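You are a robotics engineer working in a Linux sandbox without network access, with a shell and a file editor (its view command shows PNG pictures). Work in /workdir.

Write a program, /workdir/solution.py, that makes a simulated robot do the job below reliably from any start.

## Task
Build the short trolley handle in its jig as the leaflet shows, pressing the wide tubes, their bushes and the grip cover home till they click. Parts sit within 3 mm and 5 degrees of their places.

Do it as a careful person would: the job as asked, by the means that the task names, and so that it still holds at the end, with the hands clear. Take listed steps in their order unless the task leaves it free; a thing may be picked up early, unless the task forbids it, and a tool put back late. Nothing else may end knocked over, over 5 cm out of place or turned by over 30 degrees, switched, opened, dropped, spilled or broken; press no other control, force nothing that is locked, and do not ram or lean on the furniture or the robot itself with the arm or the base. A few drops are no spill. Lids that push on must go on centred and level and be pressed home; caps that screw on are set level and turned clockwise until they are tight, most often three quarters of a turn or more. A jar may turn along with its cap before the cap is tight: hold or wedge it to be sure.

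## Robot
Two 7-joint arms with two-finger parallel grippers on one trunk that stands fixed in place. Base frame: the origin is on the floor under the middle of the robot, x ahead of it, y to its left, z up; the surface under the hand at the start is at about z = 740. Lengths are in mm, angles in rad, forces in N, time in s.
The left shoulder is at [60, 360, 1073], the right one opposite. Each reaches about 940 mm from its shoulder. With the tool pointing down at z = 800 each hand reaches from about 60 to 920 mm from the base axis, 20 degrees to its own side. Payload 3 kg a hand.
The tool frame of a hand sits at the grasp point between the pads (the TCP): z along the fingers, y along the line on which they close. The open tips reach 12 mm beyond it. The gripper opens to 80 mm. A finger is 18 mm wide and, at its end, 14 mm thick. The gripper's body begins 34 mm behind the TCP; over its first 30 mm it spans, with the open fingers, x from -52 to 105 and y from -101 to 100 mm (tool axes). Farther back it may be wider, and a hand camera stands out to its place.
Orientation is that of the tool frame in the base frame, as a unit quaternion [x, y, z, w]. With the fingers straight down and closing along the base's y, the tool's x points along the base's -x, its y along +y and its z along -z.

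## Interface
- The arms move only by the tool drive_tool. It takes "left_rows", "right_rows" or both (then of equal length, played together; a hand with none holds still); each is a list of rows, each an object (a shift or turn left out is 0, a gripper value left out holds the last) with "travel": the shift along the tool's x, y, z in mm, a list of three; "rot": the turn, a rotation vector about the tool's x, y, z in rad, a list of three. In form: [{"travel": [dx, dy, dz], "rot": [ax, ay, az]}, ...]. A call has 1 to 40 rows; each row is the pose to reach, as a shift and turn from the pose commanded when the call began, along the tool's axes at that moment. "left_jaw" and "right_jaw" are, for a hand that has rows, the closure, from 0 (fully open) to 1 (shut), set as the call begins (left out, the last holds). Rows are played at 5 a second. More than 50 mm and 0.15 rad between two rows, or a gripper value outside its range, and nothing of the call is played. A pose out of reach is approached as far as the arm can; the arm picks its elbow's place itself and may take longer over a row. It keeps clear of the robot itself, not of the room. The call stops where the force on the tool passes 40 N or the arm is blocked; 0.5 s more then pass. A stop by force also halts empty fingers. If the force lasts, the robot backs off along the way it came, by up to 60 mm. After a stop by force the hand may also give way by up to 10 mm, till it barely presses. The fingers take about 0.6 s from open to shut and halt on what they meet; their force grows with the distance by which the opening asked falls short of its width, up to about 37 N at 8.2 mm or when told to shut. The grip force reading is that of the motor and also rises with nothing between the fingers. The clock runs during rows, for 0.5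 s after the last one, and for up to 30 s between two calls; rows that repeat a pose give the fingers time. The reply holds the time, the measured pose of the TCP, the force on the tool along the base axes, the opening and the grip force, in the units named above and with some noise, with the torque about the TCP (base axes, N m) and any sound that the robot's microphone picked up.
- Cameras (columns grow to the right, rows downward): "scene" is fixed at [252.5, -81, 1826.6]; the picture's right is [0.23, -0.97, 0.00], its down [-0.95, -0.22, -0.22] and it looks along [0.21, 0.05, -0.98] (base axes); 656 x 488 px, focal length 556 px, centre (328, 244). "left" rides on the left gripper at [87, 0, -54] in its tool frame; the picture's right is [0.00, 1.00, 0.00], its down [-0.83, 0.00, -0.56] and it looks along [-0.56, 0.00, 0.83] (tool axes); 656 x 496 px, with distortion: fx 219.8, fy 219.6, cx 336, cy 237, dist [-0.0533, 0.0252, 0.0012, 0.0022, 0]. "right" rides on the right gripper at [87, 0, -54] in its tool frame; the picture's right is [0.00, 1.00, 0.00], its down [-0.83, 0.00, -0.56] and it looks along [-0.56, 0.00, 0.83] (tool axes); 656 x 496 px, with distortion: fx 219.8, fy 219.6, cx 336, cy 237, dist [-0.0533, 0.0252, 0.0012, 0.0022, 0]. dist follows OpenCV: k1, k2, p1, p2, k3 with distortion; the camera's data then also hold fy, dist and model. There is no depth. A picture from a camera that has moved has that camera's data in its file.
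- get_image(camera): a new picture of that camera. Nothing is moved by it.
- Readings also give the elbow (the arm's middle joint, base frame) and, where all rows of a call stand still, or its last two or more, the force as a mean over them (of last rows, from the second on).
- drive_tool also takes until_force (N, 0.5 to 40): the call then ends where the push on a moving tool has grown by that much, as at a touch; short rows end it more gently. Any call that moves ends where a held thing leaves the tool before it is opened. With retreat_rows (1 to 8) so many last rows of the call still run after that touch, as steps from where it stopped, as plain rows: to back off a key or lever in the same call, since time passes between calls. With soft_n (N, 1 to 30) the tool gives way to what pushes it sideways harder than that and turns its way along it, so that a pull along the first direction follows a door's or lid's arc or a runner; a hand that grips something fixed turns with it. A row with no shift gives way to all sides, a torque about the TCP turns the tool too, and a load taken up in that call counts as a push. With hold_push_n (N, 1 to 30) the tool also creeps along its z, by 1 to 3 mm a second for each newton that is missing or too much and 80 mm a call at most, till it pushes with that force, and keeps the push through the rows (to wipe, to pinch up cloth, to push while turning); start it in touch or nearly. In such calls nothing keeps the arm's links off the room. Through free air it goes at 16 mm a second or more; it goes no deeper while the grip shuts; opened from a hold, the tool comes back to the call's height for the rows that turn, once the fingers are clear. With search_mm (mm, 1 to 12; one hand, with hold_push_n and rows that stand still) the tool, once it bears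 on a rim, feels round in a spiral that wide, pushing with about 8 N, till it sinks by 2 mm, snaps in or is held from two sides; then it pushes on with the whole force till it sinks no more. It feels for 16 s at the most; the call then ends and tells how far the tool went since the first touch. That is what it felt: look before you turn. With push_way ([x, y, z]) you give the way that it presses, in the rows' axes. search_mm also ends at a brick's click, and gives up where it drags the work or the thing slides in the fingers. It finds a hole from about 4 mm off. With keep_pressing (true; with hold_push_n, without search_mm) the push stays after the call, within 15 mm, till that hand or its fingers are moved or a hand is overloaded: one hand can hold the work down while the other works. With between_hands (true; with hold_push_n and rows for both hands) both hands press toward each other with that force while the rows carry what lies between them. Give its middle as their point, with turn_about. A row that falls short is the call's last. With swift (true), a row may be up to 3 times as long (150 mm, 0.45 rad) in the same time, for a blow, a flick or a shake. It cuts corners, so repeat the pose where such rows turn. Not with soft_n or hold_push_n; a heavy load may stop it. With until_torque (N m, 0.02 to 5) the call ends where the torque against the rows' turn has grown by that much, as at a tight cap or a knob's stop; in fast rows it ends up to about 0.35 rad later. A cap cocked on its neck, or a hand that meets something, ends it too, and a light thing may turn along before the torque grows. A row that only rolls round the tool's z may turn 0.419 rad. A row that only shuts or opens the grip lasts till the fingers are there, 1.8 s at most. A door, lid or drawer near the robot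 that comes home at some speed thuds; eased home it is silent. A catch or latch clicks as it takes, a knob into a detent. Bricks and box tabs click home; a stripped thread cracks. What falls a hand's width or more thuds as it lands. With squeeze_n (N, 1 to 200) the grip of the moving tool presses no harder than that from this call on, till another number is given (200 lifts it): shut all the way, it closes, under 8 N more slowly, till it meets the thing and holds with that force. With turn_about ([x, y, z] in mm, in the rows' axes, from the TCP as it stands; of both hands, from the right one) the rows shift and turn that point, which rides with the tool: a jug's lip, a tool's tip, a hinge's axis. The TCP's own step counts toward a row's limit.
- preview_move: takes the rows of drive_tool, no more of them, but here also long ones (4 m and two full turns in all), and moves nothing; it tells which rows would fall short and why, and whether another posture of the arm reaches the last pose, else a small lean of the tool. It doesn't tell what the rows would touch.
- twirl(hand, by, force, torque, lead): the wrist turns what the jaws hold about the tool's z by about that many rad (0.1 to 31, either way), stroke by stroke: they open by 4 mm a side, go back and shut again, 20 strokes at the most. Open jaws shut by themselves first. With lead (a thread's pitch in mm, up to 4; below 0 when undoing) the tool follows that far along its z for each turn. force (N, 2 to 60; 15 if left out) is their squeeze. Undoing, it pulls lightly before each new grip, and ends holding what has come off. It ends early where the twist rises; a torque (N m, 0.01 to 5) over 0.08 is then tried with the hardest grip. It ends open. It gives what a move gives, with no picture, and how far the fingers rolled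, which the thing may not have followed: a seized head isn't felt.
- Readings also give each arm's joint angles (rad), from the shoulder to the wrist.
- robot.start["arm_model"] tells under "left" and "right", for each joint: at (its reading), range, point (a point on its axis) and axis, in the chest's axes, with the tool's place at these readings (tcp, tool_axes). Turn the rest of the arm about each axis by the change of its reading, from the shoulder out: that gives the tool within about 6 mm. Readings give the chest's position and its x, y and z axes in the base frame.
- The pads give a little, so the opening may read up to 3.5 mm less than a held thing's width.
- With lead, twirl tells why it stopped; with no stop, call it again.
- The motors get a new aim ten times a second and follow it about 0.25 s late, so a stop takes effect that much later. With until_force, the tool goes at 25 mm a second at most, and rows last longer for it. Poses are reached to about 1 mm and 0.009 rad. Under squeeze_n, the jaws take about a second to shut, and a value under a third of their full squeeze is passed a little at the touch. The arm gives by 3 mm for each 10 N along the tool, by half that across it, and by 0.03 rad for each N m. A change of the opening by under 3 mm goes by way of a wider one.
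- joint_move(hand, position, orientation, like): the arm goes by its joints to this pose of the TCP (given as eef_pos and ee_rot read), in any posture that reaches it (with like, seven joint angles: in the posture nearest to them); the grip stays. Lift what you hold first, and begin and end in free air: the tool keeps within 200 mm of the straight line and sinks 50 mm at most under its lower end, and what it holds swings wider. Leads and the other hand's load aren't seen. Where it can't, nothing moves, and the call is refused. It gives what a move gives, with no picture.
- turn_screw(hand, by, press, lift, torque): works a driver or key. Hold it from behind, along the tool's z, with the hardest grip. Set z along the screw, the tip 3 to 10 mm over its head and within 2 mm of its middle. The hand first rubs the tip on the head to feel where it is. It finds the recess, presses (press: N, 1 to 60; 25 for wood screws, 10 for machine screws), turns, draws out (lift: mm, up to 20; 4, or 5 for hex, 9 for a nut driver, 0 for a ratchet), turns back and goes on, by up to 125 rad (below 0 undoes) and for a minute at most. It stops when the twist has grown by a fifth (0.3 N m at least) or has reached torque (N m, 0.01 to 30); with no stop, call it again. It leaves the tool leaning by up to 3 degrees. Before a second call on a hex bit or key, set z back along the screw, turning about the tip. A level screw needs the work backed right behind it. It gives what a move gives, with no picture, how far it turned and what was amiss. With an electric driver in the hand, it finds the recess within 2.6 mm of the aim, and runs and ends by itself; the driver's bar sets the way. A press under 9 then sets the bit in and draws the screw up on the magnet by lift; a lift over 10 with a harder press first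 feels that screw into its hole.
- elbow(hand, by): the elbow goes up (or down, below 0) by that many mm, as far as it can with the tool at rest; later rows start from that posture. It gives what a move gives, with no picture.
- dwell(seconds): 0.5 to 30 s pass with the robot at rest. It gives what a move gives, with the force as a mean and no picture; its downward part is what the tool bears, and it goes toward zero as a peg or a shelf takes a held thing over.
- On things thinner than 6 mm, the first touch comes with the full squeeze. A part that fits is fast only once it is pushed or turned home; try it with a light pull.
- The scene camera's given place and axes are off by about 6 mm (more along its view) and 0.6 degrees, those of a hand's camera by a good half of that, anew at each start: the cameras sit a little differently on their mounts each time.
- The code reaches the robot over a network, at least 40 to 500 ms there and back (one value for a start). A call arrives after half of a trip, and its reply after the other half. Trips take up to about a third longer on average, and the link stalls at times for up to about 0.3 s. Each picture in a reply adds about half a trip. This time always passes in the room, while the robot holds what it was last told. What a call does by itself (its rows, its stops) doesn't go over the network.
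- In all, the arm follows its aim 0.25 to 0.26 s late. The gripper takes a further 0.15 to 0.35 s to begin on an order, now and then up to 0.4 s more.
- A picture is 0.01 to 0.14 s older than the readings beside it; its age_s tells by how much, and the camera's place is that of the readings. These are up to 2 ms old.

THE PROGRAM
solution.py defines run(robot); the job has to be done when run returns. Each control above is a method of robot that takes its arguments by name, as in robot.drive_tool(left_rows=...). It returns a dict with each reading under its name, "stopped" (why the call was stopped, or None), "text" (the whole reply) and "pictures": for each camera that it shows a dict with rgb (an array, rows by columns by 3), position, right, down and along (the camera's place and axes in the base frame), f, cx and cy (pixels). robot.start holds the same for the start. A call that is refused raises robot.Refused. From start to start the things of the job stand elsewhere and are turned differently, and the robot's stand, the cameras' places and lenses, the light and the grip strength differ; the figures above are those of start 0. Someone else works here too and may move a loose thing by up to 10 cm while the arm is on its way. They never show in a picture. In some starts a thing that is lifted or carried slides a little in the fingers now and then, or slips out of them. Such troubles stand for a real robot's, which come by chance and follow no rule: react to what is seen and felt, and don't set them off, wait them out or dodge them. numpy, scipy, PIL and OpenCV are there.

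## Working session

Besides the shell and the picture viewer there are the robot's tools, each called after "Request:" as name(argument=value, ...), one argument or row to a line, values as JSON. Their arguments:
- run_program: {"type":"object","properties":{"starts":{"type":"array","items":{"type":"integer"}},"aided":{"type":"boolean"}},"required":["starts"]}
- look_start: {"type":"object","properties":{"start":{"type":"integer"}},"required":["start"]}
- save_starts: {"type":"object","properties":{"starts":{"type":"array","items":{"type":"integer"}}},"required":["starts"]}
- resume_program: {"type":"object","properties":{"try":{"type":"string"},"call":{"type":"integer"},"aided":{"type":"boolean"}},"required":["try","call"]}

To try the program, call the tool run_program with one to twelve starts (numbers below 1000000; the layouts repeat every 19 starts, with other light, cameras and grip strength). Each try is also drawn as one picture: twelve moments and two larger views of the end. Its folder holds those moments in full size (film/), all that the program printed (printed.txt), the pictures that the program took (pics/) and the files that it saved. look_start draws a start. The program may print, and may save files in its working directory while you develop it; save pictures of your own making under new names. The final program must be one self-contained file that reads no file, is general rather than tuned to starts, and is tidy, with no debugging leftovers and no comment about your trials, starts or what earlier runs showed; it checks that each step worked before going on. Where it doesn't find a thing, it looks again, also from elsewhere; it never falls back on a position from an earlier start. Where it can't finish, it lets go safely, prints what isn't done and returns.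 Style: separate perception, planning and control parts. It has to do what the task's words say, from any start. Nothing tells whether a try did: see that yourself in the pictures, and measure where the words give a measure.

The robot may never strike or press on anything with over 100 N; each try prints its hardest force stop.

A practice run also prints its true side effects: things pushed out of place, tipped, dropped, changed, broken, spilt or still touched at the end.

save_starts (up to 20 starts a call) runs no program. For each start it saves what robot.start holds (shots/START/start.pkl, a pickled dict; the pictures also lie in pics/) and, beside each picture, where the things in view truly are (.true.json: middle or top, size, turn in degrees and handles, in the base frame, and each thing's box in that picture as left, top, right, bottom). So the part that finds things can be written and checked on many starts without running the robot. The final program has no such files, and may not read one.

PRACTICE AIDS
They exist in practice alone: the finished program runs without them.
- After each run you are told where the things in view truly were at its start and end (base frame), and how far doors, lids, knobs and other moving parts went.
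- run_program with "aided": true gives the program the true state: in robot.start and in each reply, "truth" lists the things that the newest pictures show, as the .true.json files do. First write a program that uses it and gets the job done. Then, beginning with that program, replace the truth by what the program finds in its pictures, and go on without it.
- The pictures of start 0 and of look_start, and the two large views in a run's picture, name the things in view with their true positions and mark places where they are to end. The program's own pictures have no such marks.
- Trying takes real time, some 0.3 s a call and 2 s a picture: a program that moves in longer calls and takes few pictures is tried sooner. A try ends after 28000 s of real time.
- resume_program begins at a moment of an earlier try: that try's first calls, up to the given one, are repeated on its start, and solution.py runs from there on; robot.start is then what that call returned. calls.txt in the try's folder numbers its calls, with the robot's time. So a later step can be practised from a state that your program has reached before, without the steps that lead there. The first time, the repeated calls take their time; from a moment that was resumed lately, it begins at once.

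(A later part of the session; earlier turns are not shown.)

```bash
cd /workdir; cat src/35_find.py
```

```text
# ======================================================================
# Perception: finding things
# ======================================================================

def plausibility(thing):
    """Its merit, with a little more for lying level and the right way up."""
    return thing.merit + 0.04 * thing.level + 0.04 * thing.upright


def oddness(thing, others):
    """How much speaks against a pose: cutting into other things, or resting on nothing."""
    skin = thing.shape.skin(3)
    skin = carry(thing.pose, skin[thing.shape.holds(skin, 0.5) >= 0])
    cuts, gaps = [np.mean(skin[:, 2] < TABLE - 2)], [skin[:, 2].min() - TABLE]
    for other in others:
        if length(other.centre - thing.centre) < other.shape.radius + thing.shape.radius:
            cuts.append(np.mean(other.shape.holds(carry(inverse(other.pose), skin), -1) >= 0) + thing.overlaps(other))
            if not thing.level:
                gaps.append(cKDTree(other.skin(4)).query(skin[::3], distance_upper_bound=30)[0].min())
    return min(8 * max(cuts), 0.25 + max(cuts)) + np.clip((min(gaps) - 3) / 40, 0, 0.4)


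def disguise(thing, views, others):
    """The share of the thing that is seen against others of much the same colour."""
    seen = [matter_seen(thing, view, view.screens(others), view.unexplained(thing.shape.colour, *others))
            for view in views]
    return sum(np.sum(1 - some) for some in seen) / (sum(map(len, seen)) + 1)


def tried(guess, views, others, reaches):
    """The guess fitted to the views, its merit lessened by what speaks against it."""
    fit = refit(guess, views, others, reaches=reaches)
    if fit.shape in PARTS:
        fit.merit -= oddness(fit, others) + 0.4 * disguise(fit, views, others) ** 2
    return fit


def variants(thing, any_pose):
    """The thing, and the thing turned in each way in which it would fill about the same space."""
    shape, found = thing.shape, [thing]
    lengthwise = np.eye(3)[shape.size.argmax()]
    heading = [np.arctan2(*(T[:3, :3] @ lengthwise)[1::-1]) for T in (thing.pose, *shape.rests)]
    options = [Thing(shape, shift(*thing.centre[:2], TABLE) @ turn(Z * (heading[0] - own + yaw)) @ rest)
               for rest, own in zip(shape.rests, heading[1:]) for yaw in np.arange(0, 360, 30) * DEG]
    if any_pose:
        turns = [*map(pose, Rotation.create_group("O").as_matrix()),
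                 *(turn(axis * angle) for axis in (X, Y, Z) for angle in np.arange(30, 360, 30) * DEG)]
        options += [Thing(shape, thing.pose @ about(shape.centre, T), False) for T in turns]
    for new in options:
        stray = np.abs(carry(inverse(thing.pose) @ new.pose, shape.corners) - shape.centre) - shape.size / 2
        if stray.max() < 14 and all(old.level != new.level or shape.turn_between(old.pose, new.pose) > 15 * DEG
                                    for old in found):
            found.append(new)
    return found


def polish(thing, views, others, any_pose):
    """The best fit among the thing's variants."""
    rough = sorted((tried(guess, views[:3], others, (4, 2.5)) for guess in variants(thing, any_pose)), key=plausibility)
    fine = [tried(guess, views, others, (2.5, 2, 1.5)) for guess in rough[-4:]]
    log('    polish', *sorted(fine, key=plausibility)[::-1][:3])  # DEV
    return max(fine, key=plausibility)


class Finder:
    """Searches a patch of the table, seen in several views, for things that aren't known yet."""

    CELL = 3.0

    def __init__(self, views, middle, reach):
        self.views, self.low = views, np.array([*np.subtract(middle[:2], reach), TABLE + self.CELL / 2])
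        self.count = tuple(int(2 * half / self.CELL) + 1 for half in reach)
        self.places = (self.low[:2] + self.CELL * lattice(*map(np.arange, self.count))).reshape(*self.count, 2)
        self.allowed = np.ones(self.count, bool)
        self.random = np.random.default_rng(0)
        self.weights = []
        for view in views:
            rays = view.rays(lattice(*map(np.arange, view.size[::-1]))[:, ::-1]) @ view.camera[:3, :3].T
            nearness = np.maximum(-rays[:, 2] / length(rays), 0) * 350 / (view.camera[2, 3] - TABLE)
            weight = np.minimum(nearness, 1.3).reshape(view.size[::-1]) ** 2 * ~view.cover(view.screens([]))
            self.weights.append(weight.astype(np.float32))

    def confine(self, world):
        """Leaves out the places beyond the arms' reach, and whatever is seen beyond the table's edge."""
        self.allowed = (world.inland(self.places) > 0) & (length(np.abs(self.places) - SHOULDER) < 960)
        for view, weight in zip(self.views, self.weights):
            rays = view.rays(np.argwhere(weight)[:, ::-1]) @ view.camera[:3, :3].T
            ends = view.camera[:3, 3] + rays * (TABLE - view.camera[2, 3]) / rays[:, 2:]
            weight[weight > 0] *= (world.inland(ends) > 0) | view.cover(view.screens(world.built))[weight > 0]
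        return self

    def volume(self, images, height):
        """The mean of the views' images for each cell up to that height, indexed by x, y, z."""
        sums = np.zeros((int(height / self.CELL) + 1, *self.count, 2), np.float32)
        for view, weight, image in zip(self.views, self.weights, images):
            pair = np.dstack([weight * image, weight])
            into = view.lens @ (inverse(view.camera) @ shift(*self.low))[:3] * [*[self.CELL] * 3, 1]
            for k, layer in enumerate(sums):
                layer += cv2.warpPerspective(pair, np.c_[into[:, 1], into[:, 0], into[:, 3] + k * into[:, 2]],
                                             self.count[::-1], flags=cv2.INTER_NEAREST | cv2.WARP_INVERSE_MAP)
        return np.moveaxis(sums[..., 0] / (sums[..., 1] + 0.4), 0, 2)

    def evidence(self, colour, known, height):
        """The volume of a colour's evidence, less what the known things account for, and negative within them."""
        volume = self.volume([np.minimum(view.evidence(colour), view.unexplained(colour, *known))
                              for view in self.views], height)
        for thing in known:
            cells = np.rint((carry(thing.pose, thing.shape.core) - self.low) / self.CELL).astype(int)
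            volume[tuple(cells[np.all((cells >= 0) & (cells < volume.shape), 1)].T)] = -0.5
        return volume

    def values(self, volume, points):
        cells = np.rint((points - self.low) / self.CELL).astype(int)
        return volume[tuple(np.moveaxis(np.clip(cells, 0, np.array(volume.shape) - 1), -1, 0))]

    def scores(self, shape, volumes, poses):
        """How well the shape fills the evidence at each pose."""
        filled, lowest = [], []
        for colour, volume in volumes.items():
            points = carry(poses, shape.matter[colour])
            filled.append(self.values(volume, points))
            lowest.append(points[..., 2].min(1))
        halo = carry(poses, shape.halo)
        spill = np.maximum(self.values(volumes[shape.colour], halo), 0) * (halo[..., 2] > TABLE)
        sunk = np.maximum(TABLE - 1 - np.min(lowest, 0), 0)
        return np.hstack(filled).mean(1) - 0.6 * spill.mean(1) - 0.05 * sunk

    def seeds(self, volume, count, rejected):
        """Centres of the most promising cells, some way apart and away from the rejected guesses."""
        smooth = ndimage.uniform_filter(volume, 2, mode="nearest")
        untried = np.all([self.allowed, *(length(self.places - guess.centre[:2]) > 55 for guess in rejected)], 0)
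        cells = np.argwhere((smooth > 0.15) & untried[..., None])
        cells = cells[np.argsort(-smooth[tuple(cells.T)])]
        first = np.unique(cells[:, :2] // 4, axis=0, return_index=True)[1]
        return self.low + self.CELL * cells[np.sort(first)[:count]]

    def climb(self, shape, volumes, poses, freedom, keep):
        """Improves the best poses by random steps. Gives the best ones that lie apart, with their scores."""
        scores = np.concatenate([self.scores(shape, volumes, some)
                                 for some in np.array_split(poses, len(poses) // 2000 + 1)])
        for count, size in ((120, 8), (120, 6), (80, 4), (60, 3), (50, 2), (40, 1.5), (40, 1)):
            poses = poses[np.argsort(-scores)]
            squares = np.unique(carry(poses, [shape.centre])[:, 0, :2] // 60, axis=0, return_inverse=True)[1].ravel()
            rivals = np.cumsum(squares[:, None] == np.arange(squares.max() + 1), 0)[np.arange(len(poses)), squares]
            poses = poses[rivals <= count // 6][:count]
            steps = self.random.normal(size=(len(poses), 16, 6)) * freedom * size
            steps[:, 0] = 0
            steps, tried = steps.reshape(-1, 6), np.repeat(poses, 16, 0)
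            centres = carry(tried, [shape.centre])[:, 0] + steps[:, :3]
            tried[:, :3, :3] = Rotation.from_rotvec(steps[:, 3:] / shape.radius).as_matrix() @ tried[:, :3, :3]
            tried[:, :3, 3] = centres - tried[:, :3, :3] @ shape.centre
            scores = self.scores(shape, volumes, tried).reshape(-1, 16)
            poses, scores = tried[scores.argmax(1) + 16 * np.arange(len(poses))], scores.max(1)
        chosen, centres = [], carry(poses, [shape.centre])[:, 0]
        for k in np.argsort(-scores):
            if all(length(centres[k] - centres[j]) > 0.4 * shape.radius + 6 for j in chosen):
                chosen.append(k)
        return [(scores[k], poses[k]) for k in chosen[:keep]]

    def guesses(self, shape, known, level, rejected=()):
        """Likely poses of the shape, as things: at rest on the table, or else in any pose."""
        height = max(carry(T, np.vstack([shape.halo, *shape.matter.values()]))[:, 2].max() for T in shape.rests)
        if not level:
            height = max(t.skin(50)[:, 2].max() for t in known if t.shape is not LEAFLET_ROOM) - TABLE + 60
        volumes = {colour: self.evidence(colour, known, height) for colour in shape.matter if colour != "metal"}
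        seeds = self.seeds(volumes[shape.colour], 500 if level else 60, rejected)
        if not len(seeds):
            return []
        if level:
            yaws = np.linspace(0, 2 * np.pi, 2 * int(min(shape.radius, 100) / 8) + 5, endpoint=False)
            families = [np.array([shift(z=TABLE) @ turn(Z * yaw) @ T for yaw in yaws]) for T in shape.rests]
        else:
            families = [np.array([pose(R, -R @ shape.centre) for R in Rotation.random(120, self.random).as_matrix()])
                        for _ in range(3)]
        freedom, found = np.array([1, 1, 0, 0, 0, 1]) if level else np.full(6, 0.8), []
        for family in families:
            poses = np.tile(family, (len(seeds), 1, 1))
            poses[:, :3, 3] += np.repeat(seeds * (freedom[:3] > 0), len(family), 0)
            found += self.climb(shape, volumes, poses, freedom, 3)
        found.sort(key=lambda guess: -guess[0])
        return [Thing(shape, T, level, score) for score, T in found[:6] if score > 0.4 * found[0][0] > 0.02]

    def find(self, shape, known, any_pose=False, rejected=(), hints=()):
        """The likeliest thing of this shape, fitted to the pictures; one without merit if there is none."""
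        best = max([Thing(shape, np.eye(4)),
                    *(tried(hint, best_views(hint, self.views, known, 4), known, (4, 2.5, 1.5)) for hint in hints
                      if all(length(hint.centre - other.centre) > 15 for other in rejected))], key=plausibility)
        for level in (True, False)[:1 + any_pose]:
            seen = list(rejected)
            for enough in (SURE, LIKELY, DOUBTFUL):
                if best.merit > enough:
                    break
                found = [tried(guess, best_views(guess, self.views, known, 4), known, (5, 2.5))
                         for guess in self.guesses(shape, known, level, seen)]
                seen += found
                for guess in sorted(found, key=plausibility, reverse=True)[:3]:
                    if guess.merit > best.merit + (0.03 if length(guess.centre - best.centre) < 12 else -0.15):
                        if shape in PARTS:
                            guess = polish(guess, best_views(guess, self.views, known, 5), known, not level)
                        if all(length(guess.centre - other.centre) > 15 for other in rejected):
                            best = max(best, guess, key=plausibility)
        log('    ?', best)  # DEV
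        return best

    def table_outline(self):
        """The corners of the largest stretch of bare table in the patch."""
        bare = self.volume([view.shares["table"] / np.float32(255) for view in self.views], 0)[..., 0] > 0.25
        labels, _ = ndimage.label(ndimage.binary_opening(bare, iterations=4))
        largest = labels == np.bincount(labels.ravel())[1:].argmax() + 1
        return cv2.convexHull(self.places[largest].astype(np.float32))[:, 0]

    def clutter(self, known):
        """The top points of whatever stands on the table besides the known things."""
        images = [np.minimum(1 - view.shares["table"] / np.float32(127.5), ~view.cover(view.screens(known)))
                  for view in self.views]
        layers = np.cumprod(self.volume(images, 130) > 0.55, 2).sum(2)
        layers = ndimage.grey_opening(layers, 3)
        return np.c_[self.places[layers > 1], TABLE + self.CELL * layers[layers > 1]]


def calibrate(hands, views, marks, things, reaches):
    """Fits the places of the cameras on the hands, and those of the marks on the table, to the views."""
    def mount(hand, x):
        return hand.mount @ twist(x[6 * hands.index(hand):])

    def placed(mark, x):
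        dx, dy, yaw = x[6 * len(hands):].reshape(-1, 3)[marks.index(mark)]
        return about(mark.centre, twist([dx, dy, 0, 0, 0, yaw])) @ mark.pose

    sights = [(view, mark.shape, lambda x, v=view, mark=mark: inverse(v.tool @ mount(v.hand, x)) @ placed(mark, x),
               view.screens([thing for thing in things if thing is not mark]))
              for view in views for mark in marks if length(view.camera[:3, 3] - mark.centre) < 450]
    x = fit_edges(sights, [4, 4, 8, 0.008, 0.008, 0.008] * len(hands) + [8, 8, 0.05] * len(marks), reaches)
    for mark in marks:
        mark.pose = placed(mark, x)
    for hand in hands:
        hand.mount = mount(hand, x)


class World:
    """What is known of the table and the things on it."""

    def __init__(self):
        self.jig, self.fixtures = None, []
        self.loose, self.built = [], []
        self.frame = None                   # of the handle, which has some play in the jig
        self.clutter = np.zeros((0, 3))
        self.sides = np.array([[0.0, 0.0, -1e4]])
        self.clues = []                     # places from which parts have gone
        self.hints = []                     # poses in which a part that has gone may well turn up
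        self.doubts = []                    # guesses that did not look right from near by

    def things(self, *but):
        return [thing for thing in (*self.fixtures, *self.built, *self.loose) if thing not in but]

    def parts(self, shape):
        return [part for part in self.loose if part.shape is shape]

    def inland(self, places):
        """How far the places lie from the table's edge."""
        return -(places[..., :2] @ self.sides[:, :2].T + self.sides[:, 2]).max(-1)

    def missing(self, shape):
        return sum(step.shape is shape for step in STEPS) - sum(thing.shape is shape for thing in self.things())

    def lacks(self, step):
        """Whether the step is still to do while a part of its kind is missing."""
        return step in STEPS[len(self.built):] and self.missing(step.shape) > 0

    @property
    def incomplete(self):
        return any(map(self.missing, PARTS))

    @property
    def floor(self):
        """The height up to which there may be things that aren't known."""
        return TABLE + (260 if self.frame is None else 110 if self.incomplete else 0)

    def seated(self, step):
        return Thing(step.shape, self.frame @ step.seat, False)

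    def in_seat(self, part, step, height):
        """Whether the part stands in the step's seat, at most so high over it."""
        seated = self.seated(step)
        offset = part.centre - seated.centre
        return (part.shape is step.shape and length(offset[:2]) < 2.5 and offset[2] < height
                and part.shape.turn_between(part.pose, seated.pose) < 5 * DEG)

    def candidates(self, step):
        """The loose parts to choose from for the step; one that lies over the seat has to go first."""
        seat = cKDTree(self.seated(step).skin(5)[:, :2])
        parts = self.parts(step.shape)
        return [part for part in parts if seat.query(part.skin(5)[:, :2])[0].min() < 6] or parts

    def supposing(self, done, loose):
        """The world as it would be with so many steps done and these loose parts."""
        other = copy.copy(self)
        other.built, other.loose = [*map(self.seated, STEPS[:done])], loose
        return other

    def find_jig(self, views):
        """Finds the jig. The ends of its rim and its plate look alike, so places to either side are tried too."""
        found = Finder(views, *WORK_AREA).guesses(JIG, [], True)
        if found and found[0].merit > 0.2:
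            guesses = (Thing(JIG, found[0].pose @ shift(x)) for x in (0, 24, -24))
            self.jig = max((refit(guess, views, [], [15, 15, 0, 0, 0, 0.1], reaches=(14, 10, 7)) for guess in guesses),
                           key=plausibility)
            self.fixtures = [self.jig]

    def finder(self, views, *patch):
        return Finder(views, *patch).confine(self)

    def take_stock(self, views):
        """Finds the table's edges, the leaflet, the stands, and the parts that are plain to see."""
        finder = Finder(views, *WORK_AREA)
        self.sides = ConvexHull(finder.table_outline()).equations
        for guess in finder.guesses(LEAFLET, self.things(), True)[:1]:
            if guess.merit > LIKELY:
                self.fixtures += [Thing(LEAFLET_ROOM, guess.pose, False),
                                  Thing(LEAFLET_FOOT, guess.pose @ inverse(LEAFLET.rests[0]), False)]
        for shape in (TUBE_STAND, SPRING_STAND):
            found = finder.find(shape, self.things())
            if found.merit > DOUBTFUL:
                self.fixtures.append(self.fill_stand(found, views) if shape is TUBE_STAND else found)
        near = self.finder(views, *WORK_AREA)
        for shape in PARTS:
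            while self.missing(shape) and (found := near.find(shape, self.things())).merit > LIKELY and found.upright:
                self.add(found)
        clutter = finder.clutter(self.things())
        self.clutter, self.frame = clutter[self.inland(clutter) > 5], self.jig.pose

    def fill_stand(self, stand, views):
        """Settles which way round the tube stand is, and adds the parts that stand in it."""
        views, ways = best_views(stand, views, self.things(), 6), []
        for half_turn in TUBE_STAND.symmetries:
            parts = [Thing(shape, stand.pose @ half_turn @ slot, False) for shape, slot in STAND_SLOTS]
            way = refit(Thing(TUBE_STAND, stand.pose @ half_turn), views, self.things() + parts)
            parts = [refit(part, views, [way, *(other for other in parts if other is not part)],
                           [3, 3, 0, 0.05, 0.05, 0.03], reaches=(5, 2.5, 1.5)) for part in parts]
            ways.append([way, *parts])
        stand, *parts = max(ways, key=lambda way: sum(thing.merit for thing in way))
        log('stand', stand, *parts)  # DEV
        self.loose += [part for part in parts if part.merit > DOUBTFUL]
        return stand

    def review(self, guess, views):
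        """Settles how a guessed part lies, and keeps it, or one close by, if the near views bear it out."""
        best = part = polish(guess, views, self.things(), any_pose=True)
        if part.merit < SURE:
            other = self.finder(views, guess.centre, (100, 100)).find(guess.shape, self.things(), True)
            best = other if other.merit > part.merit + 0.08 else part
        log('review', guess, '->', part, best)  # DEV
        if best.merit > LIKELY:
            self.add(best)
        else:
            self.doubts.append(part)

    def give_benefit(self, shape):
        """Takes the best of the doubtful guesses for a part that is nowhere else."""
        guesses = [thing for thing in self.doubts if thing.shape is shape and thing.merit > DOUBTFUL]
        if guesses:
            self.add(max(guesses, key=plausibility))

    def add(self, thing):
        """Notes a part that has been found; one that has slid home by itself counts as built."""
        log('found', thing)  # DEV
        step = STEPS[min(len(self.built), len(STEPS) - 1)]
        home = self.frame is not None and self.in_seat(thing, step, 2.5)
        (self.built if home and not step.clicks else self.loose).append(self.seated(step) if home else thing)
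        gaps, _ = cKDTree(thing.skin(5)[:, :2]).query(self.clutter[:, :2])
        self.clutter = self.clutter[gaps > 15]

    def lose(self, thing, place):
        log('lose', thing, place)  # DEV
        self.loose = [other for other in self.loose if other is not thing]
        self.clues.append(place)
        self.hints.append(thing)

    def suspect(self, finder, shape):
        """The likeliest guess for a missing part that has not been looked into yet."""
        doubts, hints = ([thing for thing in some if thing.shape is shape] for some in (self.doubts, self.hints))
        slots = [Thing(shape, stand.pose @ slot, False) for stand in self.fixtures if stand.shape is TUBE_STAND
                 for kind, slot in STAND_SLOTS if kind is shape]
        return finder.find(shape, self.things(), True, doubts, hints[-6:] + slots)

    def recheck(self, views, place):
        """Fits anew the loose parts near a place where something has happened, and drops those that have gone."""
        for part in [part for part in self.loose if length((part.centre - place)[:2]) < 200]:
            showing = best_views(part, views, self.things(part), 3)
            fit = refit(part, showing, self.things(part), [6, 6, 0, 0, 0, 0.2], reaches=(5, 2.5, 1.5))
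            if fit.merit > LIKELY and length(fit.centre - part.centre) > 1.5:
                part.pose = fit.pose
            elif len(showing) == 3 and fit.merit < min(DOUBTFUL, part.merit / 2):
                self.lose(part, part.centre)

    def update(self, part, views):
        """Fits a loose part to new views. False if the last of them doesn't show it near its place."""
        others = self.things(part)
        best = refit(part, views, others, None if part.level else [3, 3, 0.5, 0.05, 0.05, 0.05])
        last = likeness(best, views[-1:], others)
        log('update', best, 'moved', best.centre - part.centre, 'last', last, DEBUG['like'])  # DEV
        part.pose, part.merit = best.pose, best.merit
        if min(last, best.merit) < DOUBTFUL and part in self.loose:
            self.lose(part, part.centre)
        return part in self.loose

    def audit(self, view, held):
        """Drops the loose parts in whose place the view shows bare table."""
        for thing in self.loose:
            if length(view.camera[:3, 3] - thing.centre) < 25 * min(thing.shape.size) + 100:
                seen = matter_seen(thing, view, view.screens(self.things(thing) + held))
                if len(seen) > 60 and seen.mean() < -0.6:
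                    self.lose(thing, thing.centre)

    def rise_of(self, part, views):
        """How high over its seat the views show the part; None if they don't show it there."""
        rises = 0, 3, 6, 9, 13, 17, 22, 28
        merits = [refit(Thing(part.shape, shift(z=rise) @ part.pose), views, self.things(part),
                        [1, 1, 0, 0.008, 0.008, 0.02], reaches=(3, 2, 1.5)).merit - 0.08 * bool(rise) for rise in rises]
        log('confirm', np.array(merits))  # DEV
        return rises[np.argmax(merits)] if max(merits) > 0.23 else None

    def measure_handle(self, views):
        """Fits the place of the parts in the jig, as one piece."""
        seats = [inverse(self.frame) @ part.pose for part in self.built]
        sights = [(view, part.shape, lambda x, into=inverse(view.camera) @ self.frame, at=seat: into @ twist(x) @ at,
                   view.screens(self.things(part)))
                  for view in views for part, seat in zip(self.built, seats) if not part.shape.round]
        self.frame = self.frame @ twist(fit_edges(sights, [1, 1, 0, 0, 0, 0.01], (2.5, 1.5)))
        for part, seat in zip(self.built, seats):
            part.pose = self.frame @ seat
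        log('frame', self.frame)  # DEV


def measure_grasp(hand, views):
    """The tool's pose in the frame of the held part, whose weight may have slid or turned it between the pads."""
    held, closing = hand.held()[0], hand.tool[:3, 1]
    down = closing[2] * closing - Z + 0.1 * hand.tool[:3, 2]
    down /= length(down)
    frame = pose(np.transpose([np.cross(closing, down), closing, down]))
    pads = carry(hand.tool, 3 * Z)

    def fitted(slide, angle):
        guess = Thing(held.shape, shift(*slide * down) @ about(pads, turn(closing * angle)) @ held.pose, False)
        free = angle != 0 or len(views) > 1
        fit = refit(guess, views, [], [0.5 * free, 0.3, 2, 0, 0.05 * free, 0], frame, reaches=(5, 3, 2, 1.5))
        fit.merit += np.mean([definition(fit, view, shift(*2 * down)) for view in views])
        fit.merit -= bool(angle) * (0.1 if hand.balks else 0.25)
        _, across, lifted = (held.centre - fit.centre) @ frame[:3, :3]
        fit.pose = shift(*closing * across + down * max(lifted, 0) * (not free)) @ fit.pose
        return fit

    angles = np.unique(np.outer(BOTH if hand.balks else hand.overhang, (0, 5, 13, 25))) * DEG
    best = max((fitted(slide, angle) for slide in range(0, LONGEST_SLIDE + 1, 4) for angle in angles),
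               key=lambda fit: fit.merit - 0.004 * length(fit.centre - held.centre))
    d = untwist(inverse(hand.tool) @ best.pose @ hand.grasp)  # DEV
    log('grasp', best.merit, 'SLID' * int(length(d[:3]) > 1.5 or abs(d[4]) > DEG), np.r_[d[[0, 2]], d[4] / DEG].round(1))  # DEV
    return inverse(best.pose) @ hand.tool
```

```bash
cd /workdir; cat src/70_task.py
```

```text
# ======================================================================
# Control: the job
# ======================================================================

PROBES = [0.6 * k ** 0.5 * np.array([np.cos(2.4 * k), np.sin(2.4 * k)]) for k in range(18)]


class Builder:
    """Builds the handle, one checked move after the other."""

    def __init__(self, robot):
        self.world = World()
        self.hands = left, right = [Hand(robot, side) for side in ("left", "right")]
        left.other, right.other = right, left
        self.wander = 60 * X        # by how much a renewed scan is shifted

    # ---- moving about and looking ----

    def terrain(self):
        return Terrain(self.world, floor=self.world.floor)

    def park(self, hand):
        """Takes the hand out of the way, and the arm back into its usual posture."""
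        if length(hand.tool[:3, 3] - hand.home[:3, 3]) > 60:
            with suppress(OutOfReach):
                hand.travel(route(hand, self.terrain(), hand.home))
        if hand.twisted or length(hand.tool[:3, 3] - hand.home[:3, 3]) > 60:
            with suppress(OutOfReach):
                hand.move(at_height(hand.aim, hand.home[2, 3]))
            hand.swing(hand.home)

    def go(self, hand, goal):
        """Takes the hand to the goal, or as near above it as is clear."""
        self.park(hand.other)
        try:
            hand.travel(route(hand, self.terrain(), goal))
        except OutOfReach:
            hand.failures.append(goal)
            self.park(hand)
            raise

    def nearer_hand(self, place):
        return min(self.hands,
                   key=lambda hand: length(hand.arm.shoulder - place) + 0.2 * length(hand.tool[:3, 3] - place))

    def look(self, hand):
        view = hand.look()
        self.world.audit(view, hand.held() + hand.other.held())
        return view

    def look_round(self, hand, target, distance, count, taken=()):
        views = []
        if hand.twisted:
            self.park(hand)
        for tool in outlooks(hand, self.terrain(), target, distance, count, taken):
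            with suppress(OutOfReach):
                self.go(hand, tool)
                views.append(self.look(hand))
        return views

    def scan(self, hand, shift_by=(0, 0, 0)):
        """Views of this hand's side of the table."""
        middle = self.world.jig.centre + shift_by
        return [view for ahead, aside, count in ((0, 0, 4), (200, 80, 2), (70, 330, 3))
                for view in self.look_round(hand, middle + [ahead, aside * hand.arm.outward, 0], 350, count)]

    def survey(self):
        """Finds the jig, calibrates the cameras on it, and takes stock of the table."""
        world, views = self.world, []
        for aside, hand in itertools.product((100, 350), self.hands):
            if not world.jig:
                self.go(hand, aimed((600, aside * hand.arm.outward, 1030), -20 * DEG * hand.arm.outward, -10 * DEG))
                views.append(hand.look())
                world.find_jig(views)
        if not world.jig:
            raise Trouble("the jig is not to be seen")
        log('jig', world.jig)  # DEV
        for _ in range(2):
            supposed = world.jig.centre
            views += [view for hand in self.hands for view in self.scan(hand)]
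            world.find_jig(views)
            if length(world.jig.centre - supposed) < 100:
                break
        for reaches in ((24, 16, 10, 6), (12, 9, 5, 2.5, 1.5)):
            calibrate(self.hands, views, [world.jig], [], reaches)
        log('cal', world.jig, *[untwist(inverse(h.given_mount) @ h.mount) * [1, 1, 1, 57.3, 57.3, 57.3] for h in self.hands])  # DEV
        world.take_stock(views)
        views += [view for hand in self.hands[::-1] for view in self.look_round(hand, world.jig.centre, 160, 4)]
        marks = [thing for thing in world.things() if thing.level and not thing.shape.round]
        calibrate(self.hands, views, marks, world.things(), reaches=(4, 2.5, 1.5, 1.5))
        log('cal', world.jig, *[untwist(inverse(h.given_mount) @ h.mount) * [1, 1, 1, 57.3, 57.3, 57.3] for h in self.hands])  # DEV
        world.frame = world.jig.pose
        log('MOUNTS', [h.mount.round(6).tolist() for h in self.hands])  # DEV
        if world.incomplete:
            self.hunt(world.finder(views, *WORK_AREA))

    def hunt(self, finder):
        """Takes a near look at whatever, in the finder's views, may be a missing part."""
        world = self.world
        for shape, _ in itertools.product(PARTS, range(3)):
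            if world.missing(shape):
                guess = world.suspect(finder, shape)
                if guess.merit > 0.2:
                    world.review(guess, self.look_round(self.nearer_hand(guess.centre), guess.centre, 170, 4))

    def search(self, step):
        """Looks for the missing parts: round the places from which they went, and for the step's own everywhere."""
        world, seat = self.world, self.world.seated(step).centre
        for hand in self.hands:
            world.clues, hand.drops = world.clues + hand.drops, []
        while world.clues:
            place = np.array([*world.clues[-1][:2], TABLE])
            world.clues = [clue for clue in world.clues if length((clue - place)[:2]) > 30]
            if world.incomplete:
                views = self.look_round(self.nearer_hand(place), place, 280, 4)
                world.recheck(views, place)
                self.hunt(world.finder(views, place, (220, 220)))
            if world.lacks(step) and not step.clicks and length((place - seat)[:2]) < 60:
                self.inspect(self.nearer_hand(seat), step, [])
        if world.lacks(step) and not world.parts(step.shape):
            self.wander = carry(turn(Z * 2.4), self.wander)
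            self.hunt(world.finder([view for hand in self.hands for view in self.scan(hand, self.wander)], *WORK_AREA))
        if world.lacks(step) and not world.parts(step.shape):
            world.give_benefit(step.shape)
        world.doubts = []

    def inspect(self, hand, step, views):
        """Looks for the step's part in its seat, and notes what is there. True if it is home."""
        world, part = self.world, self.world.seated(step)
        world.built.append(part)
        try:
            for count in (2, 5):
                views += self.look_round(hand, part.centre, 170, count - len(views), [view.tool for view in views])
                if (rise := world.rise_of(part, views)) == 0:
                    break
        finally:
            world.built.pop()
        if rise == 0:
            world.built.append(part)
            world.measure_handle(views)
        elif rise and rise < step.entry - 3:
            world.loose.append(Thing(part.shape, shift(z=rise) @ part.pose, False))
        return rise == 0

    # ---- handling parts ----

    def approach(self, plan):
        """Takes the fingers to the part, with ever nearer looks at it."""
        hand, part, expected = plan.hand, plan.thing, plan.thing.pose
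        views = self.look_round(hand, part.centre, 190, 2 - part.level, [shift(z=40) @ part.pose @ plan.grasp])
        if views and not self.world.update(part, views):
            raise Trouble("the part is not where it was")
        hand.release(plan.opening)
        near = at_height(part.pose @ plan.grasp, part.skin(20)[:, 2].max() + 24)
        self.go(hand, near)
        if hand.move(near, 10, until_force=6):
            raise Trouble("the hand met something on its way down")
        if not self.world.update(part, [*views, self.look(hand)]):
            raise Trouble("the part is not where it was")
        goal = part.pose @ plan.grasp
        if length((goal - expected @ plan.grasp)[:3, 3]) > 4 or angle_between(part.pose, expected) > 6 * DEG:
            raise Trouble("the part lies otherwise than it seemed")
        hand.failures.append(goal)
        hand.move(at_height(goal, near[2, 3] - 6))
        if hand.move(goal, 4, until_force=5):
            raise Trouble("the fingers met something")
        hand.settle(goal, (1.5, 0.5, 1))

    def shove(self, plan):
        hand, stroke = plan.hand, (plan.goal - plan.thing.pose)[:3, 3]
        self.approach(plan)
        self.world.lose(plan.thing, plan.thing.centre + stroke)
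        if hand.move(shift(*stroke) @ hand.aim, 4, until_force=6):
            hand.move(shift(*-3 * stroke / length(stroke)) @ hand.aim)

    def pick(self, plan):
        hand, part = plan.hand, plan.thing
        self.approach(plan)
        self.world.loose.remove(part)
        self.world.hints += [part, Thing(part.shape, plan.goal, False)]
        if not hand.grip(part, plan):
            self.let_go(hand, plan.opening, part.centre)
            raise Trouble("the fingers did not get the part")
        hand.look(); log('GRIP', part.shape.name, hand.side, hand.grasp.round(5).tolist())  # DEV
        hand.failures.pop()

    def lift(self, plan):
        hand = plan.hand
        for (tool,), force in zip(ways_out(self.world, plan.thing, hand.aim[None]), (15, 5)):
            if hand.move(tool, 6, until_force=force):
                hand.failures.append(plan.thing.pose @ plan.grasp)
                self.let_go(hand, plan.opening, plan.thing.centre)
                raise Trouble("the part is caught")

    def let_go(self, hand, opening, place):
        hand.release(opening)
        self.world.clues.append(place)

    def bring(self, plan):
        """Carries the part to above its goal and looks how it sits in the fingers."""
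        hand = plan.hand
        self.go(hand, plan.goal @ hand.grasp)
        if not hand.rough:
            hand.grasp = measure_grasp(hand, [self.look(hand)])
        slide = length((hand.grasp - plan.grasp)[:3, 3])
        if slide > 3 or angle_between(hand.grasp, plan.grasp) > 4 * DEG:
            hand.rough |= bool(plan.step and plan.step.clicks and slide > LONGEST_SLIDE / 2)
            raise Trouble("the part has slid in the fingers")

    def set_down(self, plan):
        hand = plan.hand
        goal, doubt = plan.goal @ hand.grasp, 12 if hand.rough else 5
        if not hand.move(shift(z=doubt) @ goal, 5, until_force=3):
            hand.move(shift(z=-doubt) @ goal, 1.5, until_force=3)
        if hand.tool[2, 3] > goal[2, 3] + doubt:
            hand.failures.append(goal)
            raise Trouble("the place on the table is not free")
        self.let_go(hand, hand.width + SLACKS[-1], hand.held()[0].centre)

    def hand_over(self, plan):
        """One hand holds the part out, and the other takes it."""
        giver, taker, relay = plan.hand, plan.relay.hand, plan.relay
        for hand in self.hands:
            self.park(hand)
        taker.release(relay.opening)
        giver.failures.append(plan.goal @ giver.grasp)
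        try:
            giver.swing(plan.goal @ giver.grasp)
            views = [giver.look()]
            giver.grasp = measure_grasp(giver, views)
            taker.swing(plan.goal @ relay.grasp @ shift(z=-STAND_OFF))
            taker.move(giver.held()[0].pose @ relay.grasp @ shift(z=-50), 10, until_force=4)
            giver.grasp = measure_grasp(giver, [*views, taker.look()])
            part = giver.held()[0]
            if taker.move(part.pose @ relay.grasp @ shift(z=-35), 5, until_force=4) or taker.move(
                    part.pose @ relay.grasp, 3, until_force=4):
                raise Trouble("the hands met")
            taker.settle(part.pose @ relay.grasp, (1, 0.4, 1))
            if not taker.grip(part, relay):
                taker.release(relay.opening)
                raise Trouble("the other hand did not get the part")
            giver.release(giver.width + SLACKS[-1])
            giver.failures.pop()
        finally:
            for hand in sorted(self.hands, key=lambda hand: bool(hand.load)):
                if length(giver.tool[:3, 3] - taker.tool[:3, 3]) < 200:
                    with suppress(OutOfReach):
                        hand.move(hand.aim @ shift(z=-STAND_OFF), 10)
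                hand.swing(hand.home)

    def insert(self, plan):
        """Feels the part into its seat, presses it home and lets go. False if a click that was due did not come."""
        hand, step, seated = plan.hand, plan.step, self.world.seated(plan.step)
        end, clicks = carry(plan.goal, step.shape.centre)[2] - seated.centre[2], hand.clicks
        home, rim = shift(z=-end) @ plan.goal @ hand.grasp, step.entry

        def height():
            return hand.held()[0].centre[2] - seated.centre[2]

        def down():
            return height() < end + np.clip(step.entry / 3, 2.5, 4) + 2 * (hand.clicks > clicks)

        def lower(force):
            levels = [height()]
            while levels[-1] > end - 1.5:
                levels.append(levels[-1] - (4 if end + 8 < levels[-1] < step.entry - 4 else 1.5))
            hand.follow([shift(z=level - height()) @ hand.aim for level in levels], until_force=force, soft_n=2)

        hand.balks += 1
        if height() > rim and hand.move(shift(z=rim + 7) @ home, 5, until_force=4):
            if height() > rim + LONGEST_SLIDE:
                raise Trouble("the part met something above its seat")
            rim = height()
        for offset in PROBES:
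            if height() > rim and not hand.move(shift(*offset, rim + 4) @ home, 3, until_force=4):
                hand.settle(shift(*offset, rim + 4) @ home, 0.8)
            lower(3)
            rim = max(rim, height())
            for force in (6, 10):
                if not down() and height() < rim - 1:
                    lower(force)
            log('probe', offset[:2], 'height', height() - end, 'at', (hand.tool - home)[:2, 3], 'clicks', hand.clicks - clicks)  # DEV
            if down() or height() < min(LONGEST_SLIDE, step.entry - LONGEST_SLIDE):
                break
            hand.move(shift(z=rim + 4 - height()) @ hand.aim, 6)
        else:
            hand.failures.append(plan.goal @ hand.grasp)
            raise Trouble("the part does not go in")
        for force in (step.press, 2 * step.press) if step.press else ():
            hand.move(shift(z=-0.7 * force) @ hand.aim, 1.2, until_force=force)
            if hand.clicks > clicks or not step.clicks:
                break
        log('pressed', height() - end, 'clicks', hand.clicks - clicks)  # DEV
        hand.release(hand.width + SLACKS[-1])
        return hand.clicks > clicks or not step.clicks

    def confirm(self, plan):
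        """Backs away from the part that has been let go, and looks whether it is home."""
        hand, world = plan.hand, self.world
        world.clues.append(world.seated(plan.step).centre)
        terrain = Terrain(world.supposing(len(world.built) + 1, world.loose))
        hand.move(clear_over(hand, terrain, shift(z=40) @ hand.aim))
        if not self.inspect(hand, plan.step, [self.look(hand)]):
            raise Trouble("the part does not sit in its place")
        world.clues.pop()

    # ---- the steps ----

    def next_plan(self, step):
        world, hands = self.world, self.hands
        for hand in hands:
            for part in hand.held():
                if hand.balks > 2:
                    world.clues.append(part.centre)
                fit = part.shape is step.shape and not hand.rough and hand.balks <= 2
                return fit and plan_part(world, hands, part, hand) or plan_aside(world, hands, part, hand)
        rescues = (plan_rescue(world, hands, part) for part in world.loose if part.shape is not step.shape)
        return next(filter(None, rescues), None) or min(
            (plan_part(world, hands, part) for part in world.candidates(step)), key=cost_of, default=None)

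    def advance(self, step):
        """Makes one move toward the end of the step."""
        world, done = self.world, len(self.world.built)
        if not any(hand.load for hand in self.hands):
            self.search(step)
        if len(world.built) > done:
            return
        snapshot(self)  # DEV
        plan = self.next_plan(step)
        if not plan:
            for part in world.parts(step.shape):
                world.lose(part, part.centre)
            raise Trouble("the part is not to be found, or not to be got at")
        log('PLAN', plan.hand.side, plan.thing, 'cost', plan.cost, 'w', plan.width, plan.opening, plan.thing.pose @ plan.grasp, '->', 'seat' if plan.step else 'relay' if plan.relay else 'rough' if plan.rough else 'shove' if plan.shove else 'aside', plan.goal @ plan.grasp, plan.relay and plan.goal @ plan.relay.grasp)  # DEV
        if plan.shove:
            return self.shove(plan)
        in_seat = plan.step and world.in_seat(plan.thing, step, step.entry - 3)
        if not plan.hand.load:
            self.pick(plan)
            if not in_seat:
                self.lift(plan)
        if plan.relay:
            return self.hand_over(plan)
        if not in_seat:
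            self.bring(plan)
        if not plan.step:
            return self.set_down(plan)
        if self.insert(plan) or in_seat:
            return self.confirm(plan)
        world.loose.append(world.seated(step))
        raise Trouble("no click was heard")

    def build(self):
        self.survey()
        for done, step in enumerate(STEPS):
            for _ in range(ATTEMPTS):
                try:
                    self.advance(step)
                except Trouble as trouble:
                    print(f"{step.shape.name}: {trouble}")
                if len(self.world.built) > done:
                    break
            else:
                raise Trouble(f"the {step.shape.name} could not be fitted")

    def withdraw(self):
        """Puts down what is still held, and takes the hands away."""
        for hand, _ in itertools.product(self.hands, range(3)):
            with suppress(Trouble):
                for part in hand.held():
                    if plan := plan_aside(self.world, self.hands, part, hand):
                        self.bring(plan)
                        self.set_down(plan)
                self.park(hand)


def run(robot):
    builder = Builder(robot)
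    for stage in (builder.build, builder.withdraw):
        try:
            stage()
        except Exception as error:
            print(f"Giving up: {error}")
            log(__import__('traceback').format_exc())  # DEV
    left = [step.shape.name for step in STEPS[len(builder.world.built):]]
    print("Not fitted: " + ", ".join(left) if left else "The handle is built.")
```

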